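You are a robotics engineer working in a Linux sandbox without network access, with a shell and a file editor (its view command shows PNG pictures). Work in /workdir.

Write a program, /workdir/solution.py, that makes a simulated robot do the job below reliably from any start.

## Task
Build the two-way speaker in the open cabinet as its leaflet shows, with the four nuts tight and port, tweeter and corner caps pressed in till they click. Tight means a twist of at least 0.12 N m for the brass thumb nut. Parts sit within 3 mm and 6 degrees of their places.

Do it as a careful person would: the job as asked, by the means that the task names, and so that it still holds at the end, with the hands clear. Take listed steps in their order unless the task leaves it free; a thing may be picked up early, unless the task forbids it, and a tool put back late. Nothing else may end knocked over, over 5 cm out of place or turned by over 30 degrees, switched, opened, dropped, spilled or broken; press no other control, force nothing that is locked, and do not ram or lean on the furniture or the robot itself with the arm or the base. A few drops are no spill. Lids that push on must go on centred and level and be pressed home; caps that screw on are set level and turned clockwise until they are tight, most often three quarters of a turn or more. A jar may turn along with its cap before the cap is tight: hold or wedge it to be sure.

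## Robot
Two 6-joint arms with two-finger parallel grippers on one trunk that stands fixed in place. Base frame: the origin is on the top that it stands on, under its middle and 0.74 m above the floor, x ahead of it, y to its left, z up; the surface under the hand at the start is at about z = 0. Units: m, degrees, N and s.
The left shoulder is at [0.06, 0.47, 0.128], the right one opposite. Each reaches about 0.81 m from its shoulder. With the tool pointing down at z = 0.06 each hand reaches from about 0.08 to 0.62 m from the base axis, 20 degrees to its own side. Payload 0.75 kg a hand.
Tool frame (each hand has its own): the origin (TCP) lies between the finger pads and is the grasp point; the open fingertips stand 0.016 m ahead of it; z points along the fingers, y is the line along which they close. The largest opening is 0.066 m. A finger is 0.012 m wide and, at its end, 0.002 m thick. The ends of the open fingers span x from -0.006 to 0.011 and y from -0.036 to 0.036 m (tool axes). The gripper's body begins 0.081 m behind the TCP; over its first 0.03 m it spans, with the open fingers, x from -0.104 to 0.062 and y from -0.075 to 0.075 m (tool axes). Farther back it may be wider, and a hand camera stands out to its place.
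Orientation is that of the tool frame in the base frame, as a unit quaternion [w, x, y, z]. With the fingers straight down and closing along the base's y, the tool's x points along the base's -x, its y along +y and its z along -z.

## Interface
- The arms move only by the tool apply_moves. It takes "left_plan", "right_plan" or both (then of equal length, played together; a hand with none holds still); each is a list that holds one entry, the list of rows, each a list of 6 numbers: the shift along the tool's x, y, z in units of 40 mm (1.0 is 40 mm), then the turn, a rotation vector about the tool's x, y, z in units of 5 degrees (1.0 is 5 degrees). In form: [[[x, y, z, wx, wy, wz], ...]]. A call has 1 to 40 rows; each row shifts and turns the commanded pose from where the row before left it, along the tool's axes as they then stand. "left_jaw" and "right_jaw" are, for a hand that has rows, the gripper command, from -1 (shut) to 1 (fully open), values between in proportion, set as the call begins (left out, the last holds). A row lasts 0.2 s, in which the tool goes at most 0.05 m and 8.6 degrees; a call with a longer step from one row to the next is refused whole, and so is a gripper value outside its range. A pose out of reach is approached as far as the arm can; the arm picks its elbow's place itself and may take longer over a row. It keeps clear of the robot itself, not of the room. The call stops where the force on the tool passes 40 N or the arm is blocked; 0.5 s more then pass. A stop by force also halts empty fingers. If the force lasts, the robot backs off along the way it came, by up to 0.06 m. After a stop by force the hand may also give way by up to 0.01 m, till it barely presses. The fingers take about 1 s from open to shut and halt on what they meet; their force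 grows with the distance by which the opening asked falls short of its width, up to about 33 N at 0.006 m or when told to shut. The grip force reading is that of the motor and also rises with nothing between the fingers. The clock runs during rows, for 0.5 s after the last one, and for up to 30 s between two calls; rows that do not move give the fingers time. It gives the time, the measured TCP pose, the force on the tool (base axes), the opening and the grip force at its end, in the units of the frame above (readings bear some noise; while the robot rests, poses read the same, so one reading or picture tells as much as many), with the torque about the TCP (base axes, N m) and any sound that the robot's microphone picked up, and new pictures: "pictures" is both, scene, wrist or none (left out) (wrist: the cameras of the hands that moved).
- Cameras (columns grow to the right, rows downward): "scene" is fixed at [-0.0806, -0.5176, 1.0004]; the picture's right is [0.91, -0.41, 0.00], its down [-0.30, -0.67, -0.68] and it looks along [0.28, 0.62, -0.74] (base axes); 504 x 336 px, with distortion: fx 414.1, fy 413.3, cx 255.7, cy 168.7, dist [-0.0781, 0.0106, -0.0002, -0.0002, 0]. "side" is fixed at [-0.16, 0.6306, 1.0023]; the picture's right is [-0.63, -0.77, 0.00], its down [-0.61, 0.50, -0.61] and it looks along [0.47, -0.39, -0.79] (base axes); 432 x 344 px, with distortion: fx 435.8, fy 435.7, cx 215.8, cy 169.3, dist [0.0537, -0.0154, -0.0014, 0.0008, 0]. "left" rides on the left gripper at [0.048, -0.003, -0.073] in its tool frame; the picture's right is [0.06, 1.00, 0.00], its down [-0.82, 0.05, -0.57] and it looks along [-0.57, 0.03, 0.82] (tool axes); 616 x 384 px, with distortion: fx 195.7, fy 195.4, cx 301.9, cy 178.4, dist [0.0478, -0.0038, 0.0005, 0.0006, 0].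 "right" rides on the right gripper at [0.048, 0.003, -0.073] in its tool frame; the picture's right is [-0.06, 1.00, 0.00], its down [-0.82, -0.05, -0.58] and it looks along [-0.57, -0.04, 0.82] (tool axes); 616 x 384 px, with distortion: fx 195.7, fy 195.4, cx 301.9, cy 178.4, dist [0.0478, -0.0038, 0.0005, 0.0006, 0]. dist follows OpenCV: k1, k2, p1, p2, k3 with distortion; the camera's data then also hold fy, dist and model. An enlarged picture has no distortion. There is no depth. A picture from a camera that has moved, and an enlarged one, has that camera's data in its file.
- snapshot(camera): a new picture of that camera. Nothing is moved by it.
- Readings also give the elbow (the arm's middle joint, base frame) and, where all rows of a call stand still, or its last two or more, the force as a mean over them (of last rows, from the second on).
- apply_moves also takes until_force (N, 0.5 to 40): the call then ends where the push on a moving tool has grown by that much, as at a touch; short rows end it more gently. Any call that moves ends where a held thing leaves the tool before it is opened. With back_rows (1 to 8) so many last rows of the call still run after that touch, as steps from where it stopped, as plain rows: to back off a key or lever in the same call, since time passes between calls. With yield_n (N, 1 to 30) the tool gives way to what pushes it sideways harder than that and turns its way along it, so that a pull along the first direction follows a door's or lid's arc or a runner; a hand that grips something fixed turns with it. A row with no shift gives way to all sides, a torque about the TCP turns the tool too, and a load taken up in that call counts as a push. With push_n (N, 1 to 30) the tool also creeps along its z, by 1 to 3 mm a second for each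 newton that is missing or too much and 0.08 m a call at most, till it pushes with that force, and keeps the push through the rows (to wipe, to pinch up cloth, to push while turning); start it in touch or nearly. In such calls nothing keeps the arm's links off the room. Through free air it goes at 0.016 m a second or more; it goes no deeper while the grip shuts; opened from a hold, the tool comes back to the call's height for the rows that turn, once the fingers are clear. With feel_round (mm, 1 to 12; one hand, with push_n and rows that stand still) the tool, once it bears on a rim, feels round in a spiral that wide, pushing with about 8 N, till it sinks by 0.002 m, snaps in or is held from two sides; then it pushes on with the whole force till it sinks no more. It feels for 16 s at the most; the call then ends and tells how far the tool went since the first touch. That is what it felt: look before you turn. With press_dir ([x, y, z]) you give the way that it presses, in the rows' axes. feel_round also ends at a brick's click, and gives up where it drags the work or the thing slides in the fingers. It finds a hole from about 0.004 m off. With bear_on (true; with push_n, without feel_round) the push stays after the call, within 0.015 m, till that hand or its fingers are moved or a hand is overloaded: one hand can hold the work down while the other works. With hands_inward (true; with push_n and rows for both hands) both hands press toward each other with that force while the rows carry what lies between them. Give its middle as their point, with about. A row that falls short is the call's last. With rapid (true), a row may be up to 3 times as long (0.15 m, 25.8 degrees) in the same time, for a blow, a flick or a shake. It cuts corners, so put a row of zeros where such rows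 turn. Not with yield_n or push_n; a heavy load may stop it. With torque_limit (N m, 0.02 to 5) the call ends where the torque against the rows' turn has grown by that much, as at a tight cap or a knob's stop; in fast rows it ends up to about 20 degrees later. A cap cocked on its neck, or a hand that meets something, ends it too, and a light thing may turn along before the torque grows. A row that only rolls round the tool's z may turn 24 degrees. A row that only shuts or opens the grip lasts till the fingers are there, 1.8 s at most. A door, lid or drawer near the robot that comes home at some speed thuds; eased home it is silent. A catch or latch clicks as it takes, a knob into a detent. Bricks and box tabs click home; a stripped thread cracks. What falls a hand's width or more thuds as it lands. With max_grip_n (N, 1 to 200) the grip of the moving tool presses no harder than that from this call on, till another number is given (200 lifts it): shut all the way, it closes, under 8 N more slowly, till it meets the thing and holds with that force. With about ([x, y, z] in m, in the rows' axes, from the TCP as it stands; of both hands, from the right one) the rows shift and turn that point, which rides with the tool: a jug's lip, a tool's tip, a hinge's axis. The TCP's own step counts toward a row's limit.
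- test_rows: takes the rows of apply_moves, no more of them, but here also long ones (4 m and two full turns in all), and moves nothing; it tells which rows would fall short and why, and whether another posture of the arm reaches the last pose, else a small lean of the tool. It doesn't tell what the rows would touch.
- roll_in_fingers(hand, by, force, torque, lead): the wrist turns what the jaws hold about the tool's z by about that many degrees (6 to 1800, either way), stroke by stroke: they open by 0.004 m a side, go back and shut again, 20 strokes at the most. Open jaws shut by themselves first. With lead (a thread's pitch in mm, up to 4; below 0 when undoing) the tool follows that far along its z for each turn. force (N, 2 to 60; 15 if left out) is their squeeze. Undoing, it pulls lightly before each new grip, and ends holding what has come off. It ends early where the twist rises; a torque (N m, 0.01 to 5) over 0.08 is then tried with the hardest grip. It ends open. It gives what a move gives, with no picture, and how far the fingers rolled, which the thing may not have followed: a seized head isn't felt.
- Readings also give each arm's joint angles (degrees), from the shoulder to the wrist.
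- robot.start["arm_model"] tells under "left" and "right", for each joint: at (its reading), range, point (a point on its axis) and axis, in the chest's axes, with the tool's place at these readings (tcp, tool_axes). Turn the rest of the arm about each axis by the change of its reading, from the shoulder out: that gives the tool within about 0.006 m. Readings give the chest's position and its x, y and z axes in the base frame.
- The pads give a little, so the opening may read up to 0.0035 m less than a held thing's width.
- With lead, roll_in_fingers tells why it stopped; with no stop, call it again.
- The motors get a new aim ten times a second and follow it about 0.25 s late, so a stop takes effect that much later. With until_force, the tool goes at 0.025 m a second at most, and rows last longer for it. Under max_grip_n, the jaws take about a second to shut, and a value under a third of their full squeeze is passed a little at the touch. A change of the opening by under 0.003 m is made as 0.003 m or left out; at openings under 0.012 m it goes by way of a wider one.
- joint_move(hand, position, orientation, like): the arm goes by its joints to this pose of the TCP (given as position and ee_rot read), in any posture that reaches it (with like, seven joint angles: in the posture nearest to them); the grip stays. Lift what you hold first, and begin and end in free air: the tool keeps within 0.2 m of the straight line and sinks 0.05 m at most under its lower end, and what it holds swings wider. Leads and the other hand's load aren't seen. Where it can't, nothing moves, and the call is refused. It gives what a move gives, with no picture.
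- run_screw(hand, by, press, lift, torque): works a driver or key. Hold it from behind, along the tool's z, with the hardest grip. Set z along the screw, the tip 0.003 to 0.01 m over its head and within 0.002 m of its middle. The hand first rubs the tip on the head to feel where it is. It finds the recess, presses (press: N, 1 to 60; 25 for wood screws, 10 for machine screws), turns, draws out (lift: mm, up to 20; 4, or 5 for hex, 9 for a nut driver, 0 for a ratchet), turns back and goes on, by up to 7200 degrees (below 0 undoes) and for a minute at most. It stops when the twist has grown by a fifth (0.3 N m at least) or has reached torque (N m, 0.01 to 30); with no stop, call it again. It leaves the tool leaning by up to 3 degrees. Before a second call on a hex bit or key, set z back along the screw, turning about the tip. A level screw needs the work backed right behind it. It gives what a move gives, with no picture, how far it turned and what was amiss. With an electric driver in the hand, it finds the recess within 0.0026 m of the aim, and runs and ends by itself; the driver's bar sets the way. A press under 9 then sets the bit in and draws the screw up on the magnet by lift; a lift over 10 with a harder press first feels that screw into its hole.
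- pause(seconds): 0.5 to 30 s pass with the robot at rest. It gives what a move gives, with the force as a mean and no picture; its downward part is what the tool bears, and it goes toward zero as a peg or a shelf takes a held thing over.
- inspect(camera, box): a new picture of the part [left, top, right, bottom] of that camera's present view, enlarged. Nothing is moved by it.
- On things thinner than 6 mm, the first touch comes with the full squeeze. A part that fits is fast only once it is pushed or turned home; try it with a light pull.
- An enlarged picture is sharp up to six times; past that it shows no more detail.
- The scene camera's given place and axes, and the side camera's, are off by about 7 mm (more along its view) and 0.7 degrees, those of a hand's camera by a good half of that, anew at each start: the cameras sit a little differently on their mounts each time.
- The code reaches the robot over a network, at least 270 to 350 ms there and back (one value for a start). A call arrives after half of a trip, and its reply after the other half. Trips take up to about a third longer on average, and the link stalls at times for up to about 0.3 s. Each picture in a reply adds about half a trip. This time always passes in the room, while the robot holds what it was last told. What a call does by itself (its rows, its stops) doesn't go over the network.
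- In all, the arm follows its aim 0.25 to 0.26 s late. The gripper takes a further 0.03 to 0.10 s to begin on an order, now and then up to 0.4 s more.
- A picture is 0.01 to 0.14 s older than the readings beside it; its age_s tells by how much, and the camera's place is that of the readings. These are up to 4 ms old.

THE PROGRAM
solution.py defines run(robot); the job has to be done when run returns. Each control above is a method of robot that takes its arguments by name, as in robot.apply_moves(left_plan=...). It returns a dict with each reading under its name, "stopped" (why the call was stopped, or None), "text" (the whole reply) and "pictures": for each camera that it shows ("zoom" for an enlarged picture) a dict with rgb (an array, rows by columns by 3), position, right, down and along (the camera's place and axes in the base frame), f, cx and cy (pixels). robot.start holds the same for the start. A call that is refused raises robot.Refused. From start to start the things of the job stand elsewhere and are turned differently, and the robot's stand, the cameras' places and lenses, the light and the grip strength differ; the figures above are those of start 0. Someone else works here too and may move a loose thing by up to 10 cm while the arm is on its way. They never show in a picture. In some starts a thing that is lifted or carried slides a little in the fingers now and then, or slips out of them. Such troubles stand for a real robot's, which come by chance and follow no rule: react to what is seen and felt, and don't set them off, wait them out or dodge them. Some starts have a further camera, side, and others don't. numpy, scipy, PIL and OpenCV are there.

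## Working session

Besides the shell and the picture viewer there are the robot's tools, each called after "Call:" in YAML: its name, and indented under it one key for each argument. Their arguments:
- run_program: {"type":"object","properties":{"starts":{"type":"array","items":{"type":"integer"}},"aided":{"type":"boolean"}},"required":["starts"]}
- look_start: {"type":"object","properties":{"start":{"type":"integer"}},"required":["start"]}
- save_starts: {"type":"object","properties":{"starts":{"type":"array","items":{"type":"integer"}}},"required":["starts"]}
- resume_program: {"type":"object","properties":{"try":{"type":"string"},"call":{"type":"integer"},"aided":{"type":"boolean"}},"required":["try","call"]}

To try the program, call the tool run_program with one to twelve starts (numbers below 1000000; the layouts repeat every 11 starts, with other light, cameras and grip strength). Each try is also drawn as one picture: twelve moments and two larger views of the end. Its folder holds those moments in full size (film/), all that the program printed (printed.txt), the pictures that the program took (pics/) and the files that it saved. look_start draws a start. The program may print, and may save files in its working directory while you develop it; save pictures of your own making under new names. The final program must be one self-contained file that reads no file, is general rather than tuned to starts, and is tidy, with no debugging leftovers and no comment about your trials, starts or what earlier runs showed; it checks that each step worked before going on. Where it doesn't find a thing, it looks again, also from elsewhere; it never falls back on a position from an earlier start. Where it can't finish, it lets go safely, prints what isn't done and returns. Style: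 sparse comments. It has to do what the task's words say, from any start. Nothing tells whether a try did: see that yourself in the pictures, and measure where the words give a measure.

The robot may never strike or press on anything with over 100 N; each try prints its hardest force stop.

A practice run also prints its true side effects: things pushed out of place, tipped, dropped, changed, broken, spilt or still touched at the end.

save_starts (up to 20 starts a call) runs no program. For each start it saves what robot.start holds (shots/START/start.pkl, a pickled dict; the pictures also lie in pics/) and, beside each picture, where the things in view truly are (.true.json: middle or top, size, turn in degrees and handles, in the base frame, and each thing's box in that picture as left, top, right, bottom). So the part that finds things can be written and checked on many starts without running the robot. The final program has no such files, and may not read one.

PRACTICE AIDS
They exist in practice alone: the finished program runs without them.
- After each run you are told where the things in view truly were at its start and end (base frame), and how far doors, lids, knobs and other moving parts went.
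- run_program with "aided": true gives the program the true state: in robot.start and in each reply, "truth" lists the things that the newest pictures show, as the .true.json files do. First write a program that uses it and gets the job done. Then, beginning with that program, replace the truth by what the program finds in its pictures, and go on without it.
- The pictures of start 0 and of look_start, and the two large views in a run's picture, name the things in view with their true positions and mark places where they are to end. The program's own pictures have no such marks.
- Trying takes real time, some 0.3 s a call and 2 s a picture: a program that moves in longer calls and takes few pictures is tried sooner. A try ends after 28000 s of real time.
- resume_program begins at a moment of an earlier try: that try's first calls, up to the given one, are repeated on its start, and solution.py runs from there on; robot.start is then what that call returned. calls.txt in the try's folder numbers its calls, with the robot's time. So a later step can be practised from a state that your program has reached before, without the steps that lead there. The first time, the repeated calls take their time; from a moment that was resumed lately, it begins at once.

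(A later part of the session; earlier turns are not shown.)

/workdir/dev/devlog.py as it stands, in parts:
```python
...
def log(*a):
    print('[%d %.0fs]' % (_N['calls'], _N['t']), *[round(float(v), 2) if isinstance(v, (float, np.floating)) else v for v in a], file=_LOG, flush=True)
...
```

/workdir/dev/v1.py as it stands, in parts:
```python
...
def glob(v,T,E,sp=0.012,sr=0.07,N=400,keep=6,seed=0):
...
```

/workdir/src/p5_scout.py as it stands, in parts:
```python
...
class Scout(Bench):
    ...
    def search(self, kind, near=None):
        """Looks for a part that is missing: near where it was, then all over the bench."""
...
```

View /tmp/m.png

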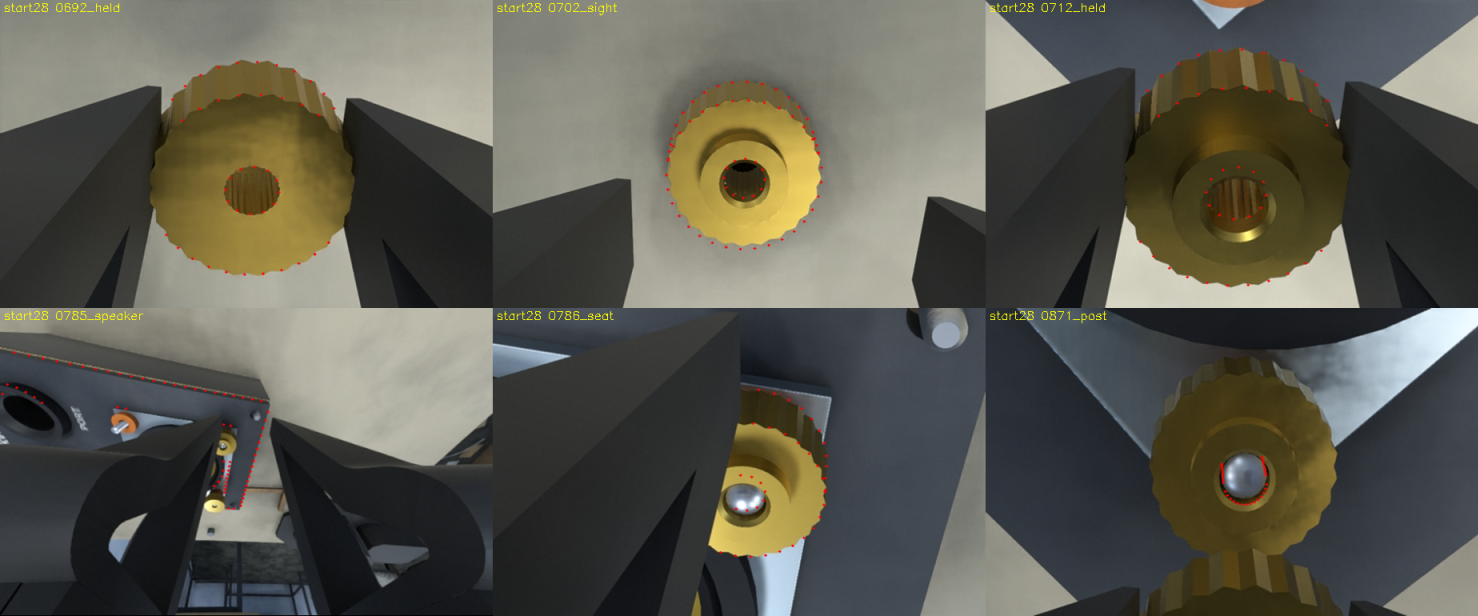

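```bash
cd /workdir
python3 - <<'E'
import re,glob,numpy as np
np.set_printoptions(precision=1,suppress=True,linewidth=200)
after=[];allm=[];fin=[]
for f in sorted(glob.glob('runs/02[13]_start*/log.txt')):
    prev=None
    for l in open(f):
        m=re.search(r'stroke (\d+) (\w+) \[(.*)\]',l)
        if m:
            v=np.array([float(x) for x in m.group(3).split()]); allm.append(v)
            if int(m.group(1)) and prev is not None and (np.hypot(*prev[:2])>2.2 or abs(prev[2])>2.7): after.append(np.r_[prev,v])
            prev=v; n=int(m.group(1))
        if '] tight' in l: fin.append((n,*prev))
A=np.array(allm); print(len(A),np.percentile(np.hypot(A[:,0],A[:,1]),[50,90,99]))
B=np.array(after); print(len(B)); print(B[np.hypot(B[:,3],B[:,4])>1.8]); F=np.array(fin); print(F[:,0], np.hypot(F[:,1],F[:,2]), F[:,3],sep='\n')
E
grep -h "seat thumb" runs/02[13]_start*/log.txt | awk '{print $6}' | tr '\n' ' '; echo; grep -h -B2 "seat thumb" runs/02[13]_start*/log.txt | grep speaker | sed 's/.*speaker//; s/\] \[.*//' | tr '\n' ';'; echo; awk -F'[][ ]' '$2>=240 && $2<=330' runs/023_start31/log.txt | grep -E "take|held|lower|speaker|not in|SETB" | cut -c1-120 | head -40
```

```text
310 [1.1 1.9 2.7]
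29
[[ 1.4  1.8 -0.2  1.4 -2.6  0.2]
 [-0.5 -1.2 -3.2  4.1  1.8 -0.1]
 [-3.  -0.2 -1.   2.   1.1  2.9]
 [ 2.   1.1  2.9 -1.8 -0.7 -1.1]]
[7. 7. 8. 7. 7. 7. 7. 7. 7. 7. 7. 7. 7. 8. 7. 7. 7. 7. 7. 7. 7. 7. 7. 7. 7. 8. 7. 7. 7. 7. 7. 7. 7. 7. 8. 7. 7.]
[1.3 0.8 1.  1.9 0.5 1.1 0.4 2.1 1.3 1.3 1.5 2.7 2.2 1.6 1.3 1.4 0.3 0.7 1.3 0.4 0.5 2.1 0.5 1.1 1.7 1.4 1.1 0.9 0.9 0.3 2.3 0.5 0.9 0.8 1.5 1.5 1.1]
[-2.5 -0.6 -1.7  2.4 -1.1 -1.3 -2.3 -2.8 -0.2 -2.4 -0.1 -0.8 -2.5 -2.5 -1.3 -1.1 -2.7 -2.7 -2.4  1.9 -2.   0.1 -0.9  1.9 -0.1 -0.8  0.5 -0.2 -0.1  0.2 -1.4 -1.3 -0.2 -0.5 -1.8 -0.5 -0.3]
0.97 0.92 0.94 0.94 0.97 0.94 0.98 0.98 0.94 0.97 0.98 1.0 0.94 1.0 0.95 0.95 0.87 0.94 0.95 0.95 0.98 0.95 0.92 0.87 0.91 0.95 0.91 0.97 0.95 0.89 0.98 0.86 0.91 0.97 1.0 1.0 0.97 1.0 
 0.85 156 [-0.55  0.78 -0.03; 0.91 135 [1.2  0.22 0.13; 0.84 147 [ 0.18  0.1  -0.48; 0.87 137 [ 0.14 -0.93 -0.29; 0.8 127 [ 0.8   0.65 -0.6 ; 0.81 95 [-0.52  0.02  0.04; 0.77 144 [-1.49 -0.01 -0.67; 0.81 101 [-0.77 -0.7   0.12; 0.84 155 [ 0.09 -2.4  -0.43; 0.86 132 [-1.18  0.56 -0.27; 0.77 130 [-2.01 -0.51 -0.08; 0.84 128 [-3.83  1.05  0.14; 0.86 103 [-1.08 -2.74  0.01; 0.71 96 [ 0.21 -2.01  0.01; 0.73 125 [-0.   -1.59  0.03; 0.79 118 [ 0.06 -1.86  0.02; 0.83 120 [ 0.39 -0.77 -0.01; 0.85 105 [-0.12 -0.97 -0.01; 0.82 148 [ 0.77 -0.62  0.03; 0.88 119 [ 0.38 -0.31 -0.  ; 0.63 73 [-0.01 -0.92 -0.02; 0.73 74 [-0.98 -0.76 -0.  ; 0.89 140 [ 0.31  0.23 -0.02; 0.86 107 [ 0.32  0.74 -0.02; 0.77 105 [-2.22 -2.03  0.03; 0.84 85 [ 0.81 -1.27  0.01; 0.64 115 [ 0.15 -0.42  0.04; 0.73 114 [0.28 0.54 0.02; 0.82 89 [-0.59 -1.74 -0.02; 0.64 43 [-20.57  17.56   0.  ; 0.79 80 [-0.69  0.15 -0.  ; 0.82 78 [-0.9   0.11  0.  ; 0.56 94 [-0.7  -0.4  -0.04; 0.75 104 [ 0.35  0.3  -0.  ; 0.91 149 [-0.02 -0.99 -0.  ; 0.88 91 [-0.88 -2.65  0.  ;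 0.87 160 [ 0.05 -1.05  0.03; 0.86 133 [1.27 0.11 0.01;
[243 471s] take brace left spin 180.0 pitch 0.0 room 35.6 miss 0.89 high -0.79
[247 475s] held brace 1.0 46 [-0.04 -0.12  1.14] [-0.1  -0.41  0.07]
[249 482s] held brace 0.93 43 [ 0.09 -0.01  0.09] [-0.04 -0.07 -0.04]
[250 482s] speaker 0.76 34 [ 0.   -0.06  0.02] [-0.    0.   -0.19]
[253 486s] held brace 0.91 42 [-0.03 -0.01  0.05] [-0.   -0.13  0.  ]
[254 486s] speaker 1.0 38 [-4.75 -0.02  0.03] [-0.    0.    0.01]
[258 494s] lower 24.5 [1.55 0.41 5.21] [-0.4, -1.4, 5.5] 10.8
[258 494s] not in
[262 500s] held brace 0.87 40 [-0.23  0.01  0.09] [ 0.01 -2.43 -0.24]
[263 500s] speaker 0.88 42 [-0.15 -0.1   0.02] [-0.  0. -0.]
[266 504s] held brace 0.87 41 [-0.15 -0.    0.19] [-0.04 -1.47  0.11]
[267 504s] speaker 0.86 37 [1.55 0.12 0.02] [-0.    0.   -0.09]
[271 512s] lower 24.5 [1.41 2.11 5.9 ] [-0.7, -0.4, 18.4] 10.8
[271 512s] not in
[275 518s] held brace 0.83 39 [ 0.1   0.01 -0.1 ] [ 0.06 -2.49  0.2 ]
[276 518s] speaker 0.9 43 [-0.52  0.17  0.02] [-0.    0.    0.03]
[279 522s] held brace 0.85 41 [-0.44  0.    0.14] [-0.01 -0.35 -0.03]
[280 522s] speaker 0.78 29 [-0.   -0.21  0.03] [-0.    0.   -0.11]
[290 540s] lower 24.5 [ 2.91 -0.13  2.1 ] [2.1, -2.3, 5.5] 10.8
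[291 540s] held brace 0.8 36 [ 4.75  0.   -0.26] [ 0.03 -8.5  -0.33]
[291 540s] not in
[295 547s] held brace 0.89 41 [ 0.46 -0.03 -0.18] [-0.01  0.47  0.04]
[295 547s] SETBACK the brace hangs askew in the fingers
[298 555s] held brace 1.0 46 [ 0.28 -0.02 -0.01] [-0.04  0.11  0.04]
[306 568s] speaker 0.81 106 [-0.28  0.07 -0.  ] [-0.    0.    0.07]
[318 590s] take brace left spin 180.0 pitch 0.0 room 37.5 miss 0.47 high 0.27
[322 594s] held brace 1.0 45 [ 0.06 -0.16  1.53] [-0.12 -0.46 -0.1 ]
[324 601s] held brace 0.96 43 [0.19 0.   0.09] [-0.06  0.01 -0.06]
[325 601s] speaker 0.76 34 [0.   0.24 0.02] [-0.    0.   -0.03]
[328 605s] held brace 0.91 41 [-0.05 -0.01  0.11] [ 0.02 -0.2  -0.01]
[329 605s] speaker 0.82 33 [-1.04 -0.07  0.03] [-0.    0.   -0.22]
```

```bash
cd /workdir && cat build.sh && wc -l src/*.py dev/*.py && cat src/p0_geo.py src/p1_arm.py
```

```text
#!/bin/bash
cd /workdir; cat src/p*.py dev/devlog.py dev/$1.py > solution.py; python3 -m py_compile solution.py
   105 src/p0_geo.py
   195 src/p1_arm.py
   192 src/p2_view.py
   247 src/p3_parts.py
   104 src/p3b_spots.py
   231 src/p4_bench.py
   206 src/p5_scout.py
   227 src/p6_hands.py
   276 src/p7_build.py
    43 dev/devlog.py
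    26 dev/dimlib.py
    47 dev/dims.py
    25 dev/e1.py
    36 dev/e2.py
    29 dev/e3.py
    40 dev/e4.py
    41 dev/e5.py
    27 dev/e6.py
    13 dev/e7.py
    18 dev/e8.py
    14 dev/e9.py
     8 dev/ed.py
    56 dev/explib.py
    12 dev/full.py
    28 dev/kin.py
    28 dev/off.py
    10 dev/part.py
    17 dev/show.py
    42 dev/v0.py
   100 dev/v1.py
  2443 total
"""Builds the two-way speaker. Lengths are in mm, angles in radians, poses are 4x4 matrices."""
from itertools import cycle

import cv2
import numpy as np
from scipy.optimize import least_squares
from scipy.spatial.transform import Rotation

DEG = np.pi / 180
UP = np.array([0., 0., 1.])


class Trouble(Exception):
    """The job can't go on."""


class Setback(Trouble):
    """A step did not work, and can be tried again."""


# ---------------------------------------------------------------- geometry

def rot(vector):
    return cv2.Rodrigues(np.array(vector, float))[0]


def rotvec(R):
    sine = np.array([R[2, 1] - R[1, 2], R[0, 2] - R[2, 0], R[1, 0] - R[0, 1]]) / 2
    if np.trace(R) < 0:
        return Rotation.from_matrix(R).as_rotvec()
    return unit(sine) * np.arctan2(norm(sine), (np.trace(R) - 1) / 2)


def turn(axis, angle):
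    i, j = (axis + 1) % 3, (axis + 2) % 3
    R = np.eye(3)
    R[i, i] = R[j, j] = np.cos(angle)
    R[j, i] = np.sin(angle)
    R[i, j] = -R[j, i]
    return R


def pose(p=(0, 0, 0), R=None):
    T = np.eye(4)
    T[:3, 3] = p
    if R is not None:
        T[:3, :3] = R
    return T


def flat(x, y, z=0., yaw=0.):
    return pose((x, y, z), turn(2, yaw))


def inv(T):
    return pose(-T[:3, :3].T @ T[:3, 3], T[:3, :3].T)


def app(T, points):
    return np.asarray(points, float) @ T[:3, :3].T + T[:3, 3]


def shifted(T, by):
    return pose(T[:3, 3] + by, T[:3, :3])


def nudged(T, step):
    """T moved by a shift and a turn along its own axes."""
    return T @ pose(step[:3], rot(step[3:]))


def gap(A, B):
    """The step that nudges A into B."""
    D = inv(A) @ B
    return np.r_[D[:3, 3], rotvec(D[:3, :3])]


def norm(v):
    return np.linalg.norm(v, axis=-1)


def unit(v):
    return v / (norm(v)[..., None] + 1e-12)


def wrap(angle, period=2 * np.pi):
    return (angle + period / 2) % period - period / 2


def yaw_of(T):
    return np.arctan2(T[1, 0] - T[0, 1], T[0, 0] + T[1, 1])


def tilt_of(T):
    return np.arccos(np.clip(T[2, 2], -1, 1))


def levelled(T):
    return flat(T[0, 3], T[1, 3], 0, yaw_of(T))


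def downward(yaw, pitch=0.):
    """Fingers down; the camera sits on the side opposite to yaw, and pitch swings the tips toward it."""
    return turn(2, yaw) @ np.diag([-1., 1., -1.]) @ turn(1, pitch)


# ---------------------------------------------------------------- arm

UPPER_ARM = np.array([59.55, 0., 300.])
FOREARM, HAND = 300., 200.
JOINT_RANGE = np.array([[-172, -100, 14, -100, 12, -172], [172, 67, 172, 100, 123, 172]]) * DEG
STIFFNESS = np.array([43., 265., 227., 10., 37., 10.]) * 1000
FULL_OPENING = 66.
TIP = 16.


def camera_pose(picture):
    U, _, V = np.linalg.svd(np.array([picture["right"], picture["down"], picture["along"]]).T)
    return pose(np.array(picture["position"]) * 1000, U @ V)


class Arm:
    """One arm. Poses are true ones: the readings corrected by the calibrated base and joint offsets."""

    def __init__(self, robot, side):
        self.robot, self.side = robot, side
        self.sign = 1 if side == "left" else -1
        self.shoulder = np.array([60., 470. * self.sign, 128.])
        self.base, self.offset = np.eye(4), np.zeros(6)
        self.mount_samples = []
        self.sounds = ""
        self.read(robot.start)
        self.mount = self.stated_mount.copy()
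        self.command = self.q.copy()
        self.held, self.grip, self.table = None, None, None

    def chain(self, q):
        """Tool pose and Jacobian."""
        m = self.sign
        R1 = turn(2, -m * q[0])
        R2 = R1 @ turn(1, q[1])
        R3 = R2 @ turn(1, q[2])
        R4 = R3 @ turn(2, -m * q[3])
        R5 = R4 @ turn(1, q[4])
        elbow = self.shoulder + R2 @ UPPER_ARM
        wrist = elbow + FOREARM * R3[:, 2]
        tcp = wrist + HAND * R5[:, 2]
        axes = np.array([-m * UP, R1[:, 1], R1[:, 1], -m * R3[:, 2], R4[:, 1], -m * R5[:, 2]])
        levers = tcp - np.array([self.shoulder, self.shoulder, elbow, wrist, wrist, wrist])
        return pose(tcp, R5 @ turn(2, -m * q[5])), np.r_[np.cross(axes, levers).T, axes.T]

    def angles(self, T):
        w = T[:3, 3] - HAND * T[:3, 2] - self.shoulder
        upper, crook = norm(UPPER_ARM), np.arctan2(UPPER_ARM[0], UPPER_ARM[2])
        bend = np.arccos(np.clip((w @ w - upper ** 2 - FOREARM ** 2) / (2 * upper * FOREARM), -1, 1))
        swing = np.arctan2(w[1], w[0])
        lift = np.arctan2(norm(w[:2]), w[2]) - np.arctan2(FOREARM * np.sin(bend), upper + FOREARM * np.cos(bend))
        M = (turn(2, swing) @ turn(1, lift + bend)).T @ T[:3, :3]
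        return np.array([-self.sign * swing, lift - crook, bend + crook, -self.sign * np.arctan2(M[1, 2], M[0, 2]),
                         np.arccos(np.clip(M[2, 2], -1, 1)), -self.sign * np.arctan2(M[2, 1], -M[2, 0])])

    def joints(self, T):
        return self.angles(inv(self.base) @ T) - self.offset

    def place(self, q):
        return self.base @ self.chain(q + self.offset)[0]

    def reaches(self, T, spare=0.):
        q = self.joints(T)
        stretched = min(q[2], q[2] + self.offset[2]) < 22 * DEG + spare
        return not stretched and bool(((q > JOINT_RANGE[0] + spare) & (q < JOINT_RANGE[1] - spare)).all())

    def bearing(self, point):
        return np.arctan2(point[1] - self.shoulder[1], point[0] - self.shoulder[0])

    @property
    def tool(self):
        return self.place(self.q)

    def read(self, reply):
        q = np.array(reply[self.side + "_joint angles"])[[0, 1, 3, 4, 5, 6]] * DEG
        w, x, y, z = reply[self.side + "_ee_rot"]
        seen = pose(np.array(reply[self.side + "_position"]) * 1000, Rotation.from_quat([x, y, z, w]).as_matrix())
        T, J = self.chain(q)
        miss = np.r_[seen[:3, 3] - T[:3, 3], rotvec(seen[:3, :3] @ T[:3, :3].T)]
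        weight = 1 / np.array([.12] * 3 + [.06 * DEG] * 3)
        self.q = q + np.linalg.lstsq(np.r_[J * weight[:, None], np.eye(6) / (.045 * DEG)],
                                     np.r_[miss * weight, np.zeros(6)], rcond=None)[0]
        self.opening = reply[self.side + "_opening"] * 1000
        self.reply = reply
        self.sounds += str(reply.get("heard") or "")
        if self.side in reply["pictures"]:
            self.mount_samples.append(inv(self.chain(self.q)[0]) @ camera_pose(reply["pictures"][self.side]))
            first = self.mount_samples[0]
            self.stated_mount = nudged(first, np.mean([gap(first, M) for M in self.mount_samples], 0))

    def play(self, q):
        """Friction makes each joint trail its command: the middle and half the width of that lag."""
        far = (norm(self.chain(q)[0][:2, 3] - self.shoulder[:2]) - 350) / 100
        return (np.array([0, -.545 - .41 * far, .07 + .175 * far, 0, -.1 * far, 0]) * DEG,
                np.array([.14, .85 + .18 * far, .39, .16, .22, .17]) * DEG)

    def resync(self):
        self.command = self.q + self.play(self.q)[0]

    def send(self, commands, opening=None, **options):
        """Plays joint commands, one row each. Returns why the robot stopped, if it did."""
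        rows, before = [], self.chain(self.command)[0]
        for previous, command in zip([self.command] + commands, commands):
            step = gap(before, self.chain(command)[0])
            parts = int(max(norm(step[:3]) / 46, norm(step[3:]) / (8 * DEG))) + 1
            for k in range(1, parts + 1):
                after = self.chain(previous + (command - previous) * k / parts)[0]
                step = gap(before, after)
                rows.append(np.round(np.r_[step[:3] / 40, step[3:] / (5 * DEG)], 6).tolist())
                before = after
        if opening is not None:
            options[self.side + "_jaw"] = float(np.clip(2 * opening / FULL_OPENING - 1, -1, 1))
        self.command = commands[-1]
        return self.run_rows(rows, options)

    def run_rows(self, rows, options):
        for k in range(0, len(rows), 40):
            self.read(self.robot.apply_moves(**{self.side + "_plan": [rows[k:k + 40]]}, **options))
            if self.reply["stopped"]:
                self.resync()
                if self.held and "left the tool" in self.reply["stopped"]:
                    raise Setback(f"the {self.held.kind.name} slipped out of the fingers")
                return self.reply["stopped"]
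        return None

    def drive(self, path, rest=0, free=True, **options):
        """Follows joint positions, taking up the play wherever a joint turns back."""
        start, at, command = self.q.copy(), self.q.copy(), self.command.copy()
        way, commands = np.zeros(6), []
        for q in path:
            moves = abs(q - at) > .04 * DEG
            way[moves] = np.sign(q - at)[moves]
            at[moves] = q[moves]
            middle, half = self.play(q)
            command = np.where(way != 0, at + middle + way * half, command)
            commands.append(command)
        stopped = self.send(commands + [command] * rest, **options)
        if free and not stopped:
            middle, half = self.play(self.q)
            lag = np.clip(self.command - self.q, middle - half, middle + half)
            moved = (way != 0) & (abs(self.q - start) > .12 * DEG)
            self.command = self.q + np.where(moved, middle + way * half, lag)
        return stopped

    def along(self, poses, **options):
        return self.drive([self.joints(T) for T in poses], **options)

    def line(self, goal, pace=15., **options):
        return self.along(between(self.tool, goal, pace), **options)

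    def settle(self, goal, point=(0, 0, TIP), within=.6, drop=5., tries=4):
        """Brings a point that rides with the tool to its place. Returns the sideways miss.

        The joints follow best while they keep their direction, so every trim is part of a slow descent."""
        for attempt in range(tries):
            for height, pace in ((drop, 5.), (drop * .45, .9), (0, .8)):
                if self.line(shifted(goal, height * UP), pace, rest=1):
                    return np.inf
            miss = app(goal, point) - app(self.tool, point)
            log('  settle', miss, (self.q - self.joints(goal)) / DEG, self.q / DEG)
            if norm(miss[:2]) < within * (1 + .2 * attempt) and abs(miss[2]) < 2:
                break
            drop = min(drop, 4.)
        return norm(miss[:2])

    def press(self, force, rows=6, rest=2):
        """Bears straight down with about that many newtons more than now."""
        J = self.chain(self.q + self.offset)[1]
        extra = J[:3].T @ (-force * UP) / STIFFNESS
        return self.send([self.command + extra * min(k / rows, 1) for k in range(1, rows + rest + 1)])

    def roll(self, angle, pace, **options):
        """Turns the last joint alone, clockwise as seen from behind the hand, by at most pace in a row."""
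        count = int(abs(angle) / pace) + 1
        rows = [[0, 0, 0, 0, 0, float(angle / count / (5 * DEG))]] * count
        self.command = self.command - [0, 0, 0, 0, 0, self.sign * angle]
        return self.run_rows(rows, options)

    def relax(self):
        """Takes the load off whatever the hand bears on."""
        neutral = self.q + self.play(self.q)[0]
        self.send([self.command + (neutral - self.command) * k / 3 for k in (1, 2, 3)])

    def jaws(self, opening, **options):
        return self.send([self.command], opening=opening, **options)


def between(A, B, pace):
    """Poses on the straight way from A to B, at most pace mm apart."""
    spin = rotvec(A[:3, :3].T @ B[:3, :3])
    count = int(max(norm(B[:3, 3] - A[:3, 3]) / pace, norm(spin) / (min(pace / 3, 6) * DEG))) + 1
    return [pose(A[:3, 3] + (B[:3, 3] - A[:3, 3]) * k / count, A[:3, :3] @ rot(spin * k / count))
            for k in range(1, count + 1)]
```

```bash
cd /workdir && cat src/p2_view.py src/p3_parts.py
```

```text
# ---------------------------------------------------------------- pictures and edge fitting

class View:
    """A picture and where it was taken from."""

    def __init__(self, picture, arm=None):
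        self.image = picture["rgb"]
        self.size = np.array(self.image.shape[1::-1])
        self.f = np.array([picture["f"], picture.get("fy", picture["f"])])
        self.centre = np.array([picture["cx"], picture["cy"]], float)
        self.k = np.array(picture.get("dist", np.zeros(5)), float)
        self.stated = camera_pose(picture)
        self.arm, self.blurs, self.screens = arm, {}, []
        if arm:
            self.opening = arm.opening

    @property
    def q(self):
        return self.arm.angles(self.stated @ inv(self.arm.stated_mount))

    @property
    def tool(self):
        return self.arm.place(self.q)

    @property
    def eye(self):
        return self.tool @ self.arm.mount if self.arm else self.stated

    def blurred(self, sigma):
        sigma = 2 ** max(round(np.log2(sigma / .8)), 0) * .8
        if sigma not in self.blurs:
            self.blurs[sigma] = cv2.GaussianBlur(self.image.astype(np.float32), (0, 0), sigma)
        return self.blurs[sigma]

    def sample(self, pixels, sigma):
        grid = pixels.astype(np.float32).reshape(-1, pixels.shape[-2], 2)
        colours = cv2.remap(self.blurred(sigma), grid, None, cv2.INTER_LINEAR, borderMode=cv2.BORDER_REPLICATE)
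        return colours.reshape(pixels.shape[:-1] + (3,))

    def project(self, X):
        z = np.maximum(X[..., 2], 1.)
        x, y = X[..., 0] / z, X[..., 1] / z
        if self.k.any():
            k, r = self.k, np.minimum(x * x + y * y, 6)
            gain = 1 + k[0] * r + k[1] * r * r
            x, y = (x * gain + 2 * k[2] * x * y + k[3] * (r + 2 * x * x),
                    y * gain + k[2] * (r + 2 * y * y) + 2 * k[3] * x * y)
        return np.stack([x, y], -1) * self.f + self.centre

    def hide(self, points):
        """Notes that something with these corners stands in the way."""
        self.screens.append(app(inv(self.eye), points))

    def shows(self, X, past_fingers=True):
        """Which points, given in the camera's frame, are in the picture and behind neither fingers nor screens."""
        pixels = self.project(X)
        seen = (X[..., 2] > 20) & (pixels > 2).all(-1) & (pixels < self.size - 3).all(-1)
        outlines = list(self.screens)
        if self.arm and past_fingers:
            outlines += [app(inv(self.arm.mount), finger_outline(self.opening, side)) for side in (-1, 1)]
        slope = X[..., :2] / np.maximum(X[..., 2:], 1.)
        for corners in outlines:
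            hull = cv2.convexHull((corners[:, :2] / corners[:, 2:]).astype(np.float32))[:, 0]
            sides = unit(np.roll(hull, -1, 0) - hull)
            normals = np.c_[sides[:, 1], -sides[:, 0]]
            seen &= (slope @ normals.T - (hull * normals).sum(1)).max(-1) > (.012 if self.arm else .002)
        return seen


def finger_outline(opening, side):
    points = np.array([[8.2, 0, 16], [8.2, 1.6, 16], [-1.8, 0, 16], [-30, 6, -58], [15.6, 18, -21],
                       [15.6, 250, -21], [-30, 250, -58], [15, 6, -58]])
    return (points + [0, opening / 2, 0]) * [1, side, 1]


def image_frame(view, T, edges):
    """Pixels of edge points, the normals that point to their inner side, and the tangents."""
    X = app(T, edges[:, :3])
    pixels = view.project(X)
    tangents = unit(view.project(X + .1 * edges[:, 3:6] @ T[:3, :3].T) - pixels)
    normals = np.c_[-tangents[:, 1], tangents[:, 0]]
    inward = view.project(X + .1 * edges[:, 6:9] @ T[:3, :3].T) - pixels
    return pixels, normals * np.where((normals * inward).sum(1) < 0, -1, 1)[:, None], tangents


def contrast(change, edges):
    """Colour change across edges: along each edge's own colour direction, or in any direction if it has none."""
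    wanted = edges[:, None, 9:12]
    return np.where(wanted.any(-1), (change * wanted).sum(-1), norm(change) / 1.7)


def visible_edges(view, T, model):
    edges = model(inv(T)[:3, 3])
    return edges[view.shows(app(T, edges[:, :3]), getattr(model, "past_fingers", True))]


def find_edges(view, T, edges, reach):
    """The best edge within reach pixels of each point, and whether there is one."""
    pixels, normals, tangents = image_frame(view, T, edges)
    step = max(1., reach / 8)
    count = int(np.ceil(reach / step)) + 2
    offsets = np.arange(-count, count + 1) * step
    scan = pixels[:, None] + offsets[:, None] * normals[:, None]
    profile = sum(view.sample(scan + k * step * tangents[:, None], .8 * step) for k in (-1.5, 0, 1.5)) / 3
    strength = contrast(profile[:, 2:] - profile[:, :-2], edges)
    middle = strength[:, 1:-1]
    peaks = (middle >= strength[:, 2:]) & (middle >= strength[:, :-2]) & (middle > 2.5)
    merit = np.sqrt(np.clip(middle, 0, 40)) * peaks * np.exp(-.8 * (offsets[2:-2] / reach) ** 2)
    rows, best = np.arange(len(edges)), merit.argmax(1) + 1
    a, b, c = strength[rows, best - 1], strength[rows, best], strength[rows, best + 1]
    found = offsets[best + 1] + step * np.clip(.5 * (a - c) / np.minimum(a - 2 * b + c, -1e-6), -1, 1)
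    return pixels + found[:, None] * normals, normals, merit.max(1) > 0


class Fit:
    """A pose, the share of the model's edges that were found there, and how firmly they fix it."""

    def __init__(self, T, share=0., count=0, information=None):
        self.T, self.share, self.count, self.information = T, share, count, information


def fit(views, model, guess, spread, reach=3., frames=None, start=None):
    """Lays a model's edges onto the pictures. spread is how far the pose may stray from the guess, per axis."""
    frames = frames or [inv(view.eye) for view in views]
    T, prior = guess if start is None else start, np.diag(1 / np.asarray(spread, float) ** 2)
    for width in (reach, reach / 2, reach / 4, 0, 0):
        matches, total = [], 0
        for view, frame in zip(views, frames):
            edges = visible_edges(view, frame @ T, model)
            if len(edges) < 4:
                continue
            scale = view.f[0] / np.median(app(frame @ T, edges[:, :3])[:, 2])
            span = max(width * scale, .45 * scale, 2.)
            found, normals, good = find_edges(view, frame @ T, edges, span)
            matches.append((view, frame, edges[good, :3], found[good], normals[good], span, max(.7, .25 * scale)))
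            total += len(edges)
        if sum(len(match[2]) for match in matches) < 8:
            return Fit(T)
        for _ in range(3):
            information, pull, inliers = np.zeros((6, 6)), np.zeros(6), 0
            for view, frame, points, found, normals, span, slack in matches:
                C = frame @ T
                X = app(C, points)
                pixels = view.project(X)
                miss = ((found - pixels) * normals).sum(1)
                slope = np.stack([((view.project(X + .1 * C[:3, k]) - pixels) * normals).sum(1) * 10
                                  for k in range(3)], 1)
                J = np.c_[slope, np.cross(points, slope)]
                weight = 1 / (1 + (miss / max(slack * .6, span / 5)) ** 2) / slack ** 2
                information += J.T @ (J * weight[:, None])
                pull += J.T @ (miss * weight)
                inliers += int((abs(miss) < slack).sum())
            T = nudged(T, np.linalg.solve(information + prior, pull - prior @ gap(guess, T)))
    return Fit(T, inliers / total, inliers, information)


def hunt(view, model, guess, spread, frame=None, keep=3, draws=700):
    """A random search for poses whose edges show in the picture. Returns the few best ones."""
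    frame = inv(view.eye) if frame is None else frame
    edges = visible_edges(view, frame @ guess, model)
    if len(edges) < 8:
        return [guess]
    edges = edges[::len(edges) // 110 + 1]
    scale = view.f[0] / np.median(app(frame @ guess, edges[:, :3])[:, 2])
    stray = max(max(spread[:2]), spread[5] * norm(edges[:, :2]).mean() * (spread[5] > 0))
    random, steps, C = np.random.default_rng(0), np.zeros((1, 6)), frame @ guess
    for shrink in (1, .4, .2, .1):
        blur = float(np.clip(stray * shrink * scale / 5, 1, 2.5 * scale + 1))
        noise = random.normal(size=(draws * (2 if shrink == 1 else 1), 6)) * spread * shrink
        steps = np.r_[steps, steps[random.integers(len(steps), size=len(noise))] + noise]
        turns = (C[:3, :3] @ Rotation.from_rotvec(steps[:, 3:]).as_matrix()).astype(np.float32)
        X = (turns @ edges[:, :3].T).transpose(2, 0, 1) + app(C, steps[:, :3])
        pixels = view.project(X)
        tangents = unit(view.project(X + .1 * (turns @ edges[:, 3:6].T).transpose(2, 0, 1)) - pixels)
        inward = view.project(X + .1 * (turns @ edges[:, 6:9].T).transpose(2, 0, 1)) - pixels
        across = unit(inward - tangents * (inward * tangents).sum(-1, keepdims=True)) * 1.2 * blur
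        change = view.sample(pixels + across, blur) - view.sample(pixels - across, blur)
        merit = np.tanh(contrast(change, edges) / 14).mean(0) - .01 * ((steps / spread) ** 2).sum(1) / 2
        steps = steps[np.argsort(-merit)[:20]]
    poses = []
    for T in (nudged(guess, step) for step in steps):
        if all(norm(app(T, edges[:, :3]) - app(other, edges[:, :3])).max() > 1.5 for other in poses):
            poses.append(T)
    return poses[:keep]


def locate(views, model, guess, spread, reach=2., frames=None):
    spread = np.asarray(spread, float)
    starts = [guess] + hunt(views[0], model, guess, spread, frames and frames[0])
    return max((fit(views, model, guess, spread, reach, frames, T) for T in starts), key=lambda found: found.share)


# ---------------------------------------------------------------- the parts

# An edge is a row: point, tangent, inward direction, and the colour change on going inward (zero: any change).
ANY = np.zeros(3)
LIGHTER = np.array([.33, .34, .33])
YELLOWER = np.array([.9, .3, -1.2])
REDDER = np.array([1., -.3, -.8])
GREENER = np.array([-1., 1., -.3])

PINS = [(x, y) for y in (-100., 100.) for x in (-60., 60.)]
STUDS = [(x, y - 40) for y in (-38., 38.) for x in (-38., 38.)]
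WOOFER_HOLE, TWEETER_HOLE, PORT_HOLE = (0., -40.), (-28., 62.), (32., 62.)
FRONT = 88.8


def segment(a, b, inward, tint, count):
    a, b = np.array(a, float), np.array(b, float)
    points = a + (np.arange(count)[:, None] + .5) / count * (b - a)
    return np.c_[points, np.tile(np.r_[unit(b - a), inward, tint], (count, 1))]


def rim(shape, z, tint, at=(0, 0), count=32, trim=0.):
    """The edge of a level disc (shape is its radius) or rectangle (its half sides)."""
    if np.isscalar(shape):
        angles = np.arange(count) * 2 * np.pi / count
        out = np.c_[np.cos(angles), np.sin(angles), np.zeros(count)]
        edges = np.c_[shape * out, np.cross(UP, out), -out, np.tile(tint, (count, 1))]
    else:
        x, y = shape
        across = max(int(count * x / (x + y) / 2), 3)
        edges = np.vstack([segment((trim - x, s * y, 0), (x - trim, s * y, 0), (0, -s, 0), tint, across)
                           for s in (-1, 1)] +
                          [segment((s * x, trim - y, 0), (s * x, y - trim, 0), (-s, 0, 0), tint,
                                   max(count // 2 - across, 3)) for s in (-1, 1)])
    edges[:, :3] += (*at, z)
    return edges


def facing(edges, eye):
    """Whether the outer side of the upright wall at each edge is turned to the eye."""
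    return ((eye - edges[:, :3]) * edges[:, 6:9]).sum(1) < 0


def flanks(radius, bottom, top, eye, tint, at=(0, 0), count=5):
    """The two sides of an upright cylinder's outline."""
    to_eye = eye[:2] - at
    if norm(to_eye) < radius + .35 * abs(eye[2] - top) * min(1, 3 / (top - bottom)):
        return np.zeros((0, 12))
    angles = np.arctan2(to_eye[1], to_eye[0]) + np.array([-1, 1]) * np.arccos(radius / norm(to_eye))
    return np.vstack([segment((*(at + radius * out), bottom), (*(at + radius * out), top), (*-out, 0), tint, count)
                      for out in np.c_[np.cos(angles), np.sin(angles)]])


def solid(shape, bottom, top, eye, tint, at=(0, 0), count=32, trim=0., crease=False):
    """The outline of a disc or box, and if asked the crease between its top and its sides."""
    upper, lower = rim(shape, top, tint, at, count, trim), rim(shape, bottom, tint, at, count, trim)
    near = facing(upper, eye)
    upper[near, 9:12] = ANY
    edges = [upper if crease else upper[~near], lower[near]]
    if np.isscalar(shape) and top - bottom > 4:
        edges.append(flanks(shape, bottom, top, eye, tint, at, 3))
    return np.vstack(edges)


def rounded(shape, height, radius, eye, tint):
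    """The outline of a box with rounded edges."""
    edges = solid(np.subtract(shape, radius), radius, height - radius, eye, tint, count=64, trim=1)
    inward = unit(np.cross(edges[:, 3:6], eye - edges[:, :3]))
    inward *= np.sign((inward * (UP * height / 2 - edges[:, :3])).sum(1))[:, None]
    edges[:, :3] -= radius * inward
    edges[:, 6:9] = inward
    return edges


def covered(edges, eye, shape, z, at=(0, 0)):
    """Whether the sight line to each edge passes through a level disc or rectangle above it."""
    points = edges[:, :3]
    hit = points[:, :2] + (eye - points)[:, :2] * (z - points[:, 2:]) / (eye[2] - points[:, 2:]) - at
    inside = norm(hit) < shape if np.isscalar(shape) else (abs(hit) < shape).all(1)
    return inside & (points[:, 2] < z)


def beside(edges, eye, shape, z, at=(0, 0)):
    return edges[~covered(edges, eye, shape, z, at)]


def bore(radius, bottom, top, eye, tint, at=(0, 0), count=32):
    """The outline of what is seen through a hole."""
    upper, lower = rim(radius, top, tint, at, count), rim(radius, bottom, tint, at, count)
    return np.vstack([upper[facing(upper, eye)], lower[covered(lower, eye, radius - .1, top, at)]])


def finger_edges(opening):
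    def model(eye):
        edges = []
        for side in (-1, 1):
            half = opening / 2
            edges += [segment((8.23, side * (half + 1.53), 16), (15.4, side * (half + 17.5), -20), (-1, 0, 0),
                              -LIGHTER, 16),
                      segment((8.23, side * (half - .07), 16), (-1.8, side * (half - .07), 16), (0, side, 0),
                              -LIGHTER, 8),
                      segment((-1.8, side * (half - .07), 16), (-16.04, side * (half + 3.93), -24), (0, side, 0),
                              -LIGHTER, 16)]
        return np.vstack(edges)
    model.past_fingers = False
    return model


def cabinet_rim(eye):
    return np.vstack([rim((69.9, 109.8), 80, YELLOWER, count=80, trim=12), rim((61., 101.), 80, -LIGHTER, count=80, trim=12)])


def cabinet_edges(eye):
    inner = []
    for side in (-1, 1):
        inner += [rim(6.2, 12, -YELLOWER, (side * 39, -48), 12),
                  rim((21.1, 33.1), 14.6, -LIGHTER, (side * 26, 60), 20, 3),
                  rim((24.2, 36.2), 14.6, LIGHTER, (side * 26, 60), 20, 5)]
    inner = np.vstack(inner)
    return np.vstack([cabinet_rim(eye), inner[covered(inner, eye, (60, 100), 80)]])


def baffle_edges(eye):
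    holes = [(40., WOOFER_HOLE, 48), (17.5, TWEETER_HOLE, 24), (16.4, PORT_HOLE, 24)]
    return np.vstack([solid((70., 110.), 0, 8, eye, -YELLOWER, count=72, trim=4)] +
                     [bore(radius, 0, 8, eye, YELLOWER, at, count) for radius, at, count in holes])


def board_edges(eye):
    plate = np.vstack([solid((46., 28.), 0, 1.6, eye, GREENER, count=64, trim=2)] +
                      [bore(3.26, 0, 1.6, eye, -GREENER, (x, 0), 12) for x in (-39, 39)])
    return np.vstack([beside(beside(plate, eye, 18, 24.5), eye, 18, 13), solid(17., 22.65, 24.5, eye, ANY)])


def block_edges(eye):
    return rounded((20, 32), 30, 2.5, eye, .5 * LIGHTER - .6 * YELLOWER)


def brace_edges(eye):
    return rounded((60.5, 6), 30, 2.3, eye, REDDER)


def tweeter_edges(eye):
    lower = rim(24.95, 15.5, ANY)
    return np.vstack([rim(24.95, 22.5, -YELLOWER), lower[facing(lower, eye)], rim(14.85, 23.5, -LIGHTER)])


def port_edges(eye):
    tube = np.vstack([solid(15.7, 1, 37, eye, -LIGHTER), flanks(15.7, 4, 24, eye, -LIGHTER)])
    throat = rim(13.4, 44.2, YELLOWER)
    return np.vstack([rim(20.93, 48.1, -YELLOWER), beside(tube, eye, 22, 40), throat[~facing(throat, eye)]])


def woofer_edges(eye):
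    return np.vstack([beside(rim((46.9, 46.9), 45, ANY, count=64, trim=2), eye, 42.5, 49),
                      solid(41.75, 45, 49, eye, -LIGHTER), beside(rim(32.6, 45.2, YELLOWER), eye, 12, 52)] +
                     [rim(3.33, 45, ANY, (x, y + 40), 12) for x, y in STUDS])


def washer_edges(eye):
    return np.vstack([solid(8., 0, 5, eye, REDDER, crease=True), rim(3.3, 5, -LIGHTER, count=12)])


def nut_edges(eye):
    return np.vstack([solid(10.6, 3.2, 12, eye, .7 * YELLOWER + .4 * LIGHTER, crease=True), rim(2.8, 12, -LIGHTER, count=12)])


def cap_edges(eye):
    return solid(9., 0, 12.1, eye, -YELLOWER)


def stud_edges(eye):
    centre, angles = UP * 105.5, np.linspace(-1.3, 1.3, 14)[:, None]
    side = unit(np.cross(UP, eye))
    out = np.cos(angles) * unit(np.cross(eye - centre, side)) + np.sin(angles) * side
    tip = np.c_[centre + 2.5 * out, unit(np.cross(eye - centre, out)), -out, np.zeros((14, 3))]
    return np.vstack([tip, flanks(2.5, 97, 105.5, eye, ANY, count=9)])


def pin_edges(eye):
    shoulder = rim(3., 94.8, ANY, count=20)
    return np.vstack([rim(1.7, 97, ANY, count=16), shoulder[~facing(shoulder, eye)], flanks(3., 89, 94.8, eye, ANY)])


class Kind:
    """shape is a radius or two half sides. It looks the same after a turn by period (0: after any turn).

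    The fingertips take it at hold, closing along that frame's y on a part of it that is width wide."""

    def __init__(self, name, shape, height, edges=None, period=0., count=0, hold=None, width=0.):
        self.name, self.shape, self.height, self.edges, self.period = name, shape, height, edges, period
        self.count, self.hold, self.width = count, hold, width

    def turns(self, fine=15 * DEG):
        return np.arange(0, 2 * np.pi - 1e-6, self.period or fine)


CABINET = Kind("cabinet", (70, 110), 97, cabinet_edges, 2 * np.pi)
BAFFLE = Kind("baffle", (70, 110), 28, baffle_edges, 2 * np.pi, 1, flat(-17, 21.9, 1.6, 15.35 * DEG), 48.3)
WOOFER = Kind("woofer", (47, 47), 56, woofer_edges, np.pi / 2, 1, flat(0, 0, 36), 20)
BOARD = Kind("crossover", (46, 28), 25, board_edges, np.pi, 1, flat(0, 0, 16), 34)
BLOCK = Kind("damping block", (20, 32), 30, block_edges, np.pi, 2, flat(0, 0, 22.5, np.pi / 2), 40)
BRACE = Kind("brace", (60.5, 6), 30, brace_edges, np.pi, 1, flat(0, 0, 19), 12)
TWEETER = Kind("tweeter", 25., 27, tweeter_edges, 0, 1, flat(0, 0, 17), 50)
PORT = Kind("port", 21., 48, port_edges, 0, 1, flat(0, 0, 42), 42)
NUT = Kind("thumb nut", 10.6, 12, nut_edges, 0, 4, flat(0, 0, 5), 21.2)
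WASHER = Kind("washer", 8., 5, washer_edges, 0, 4, flat(0, 0, 1.2), 16)
CAP = Kind("corner cap", 9., 13, cap_edges, 0, 4, flat(0, 0, 4.5), 18)
KIT = [BAFFLE, WOOFER, BOARD, BLOCK, BRACE, TWEETER, PORT, NUT, WASHER, CAP]


def plain(model):
    """The model for any background: its edges may change colour in any way."""
    return lambda eye: model(eye) * (np.arange(12) < 9)


def moved(model, T):
    """The model of something that stands at T."""
    def placed(eye):
        edges = model(app(inv(T), eye))
        return np.c_[app(T, edges[:, :3]), edges[:, 3:6] @ T[:3, :3].T, edges[:, 6:9] @ T[:3, :3].T, edges[:, 9:]]
    return placed


class Thing:
    def __init__(self, kind, T, view=None):
        self.kind, self.T, self.view = kind, T, view
        self.height, self.failed = kind.height, []

    def corners(self, T=None, margin=0.):
        """Points round its foot and its top."""
        shape = np.add(self.kind.shape, margin)
        ring = rim(shape, 0, ANY, count=8)[:, :2] * 1.08 if np.isscalar(shape) else \
            np.array([(x, y) for x in (-1, 0, 1) for y in (-1, 0, 1) if x or y]) * shape
        return app(self.T if T is None else T, [(x, y, z) for z in (0, self.height) for x, y in ring])

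    def distance(self, points):
        local, shape = app(inv(self.T), points), self.kind.shape
        if np.isscalar(shape):
            aside = norm(local[..., :2]) - shape
        else:
            beyond = abs(local[..., :2]) - shape
            aside = norm(np.maximum(beyond, 0)) + np.minimum(beyond.max(-1), 0)
        above = np.maximum(local[..., 2] - self.height, -local[..., 2])
        return np.hypot(np.maximum(aside, 0), np.maximum(above, 0)) + np.minimum(np.maximum(aside, above), 0)
```

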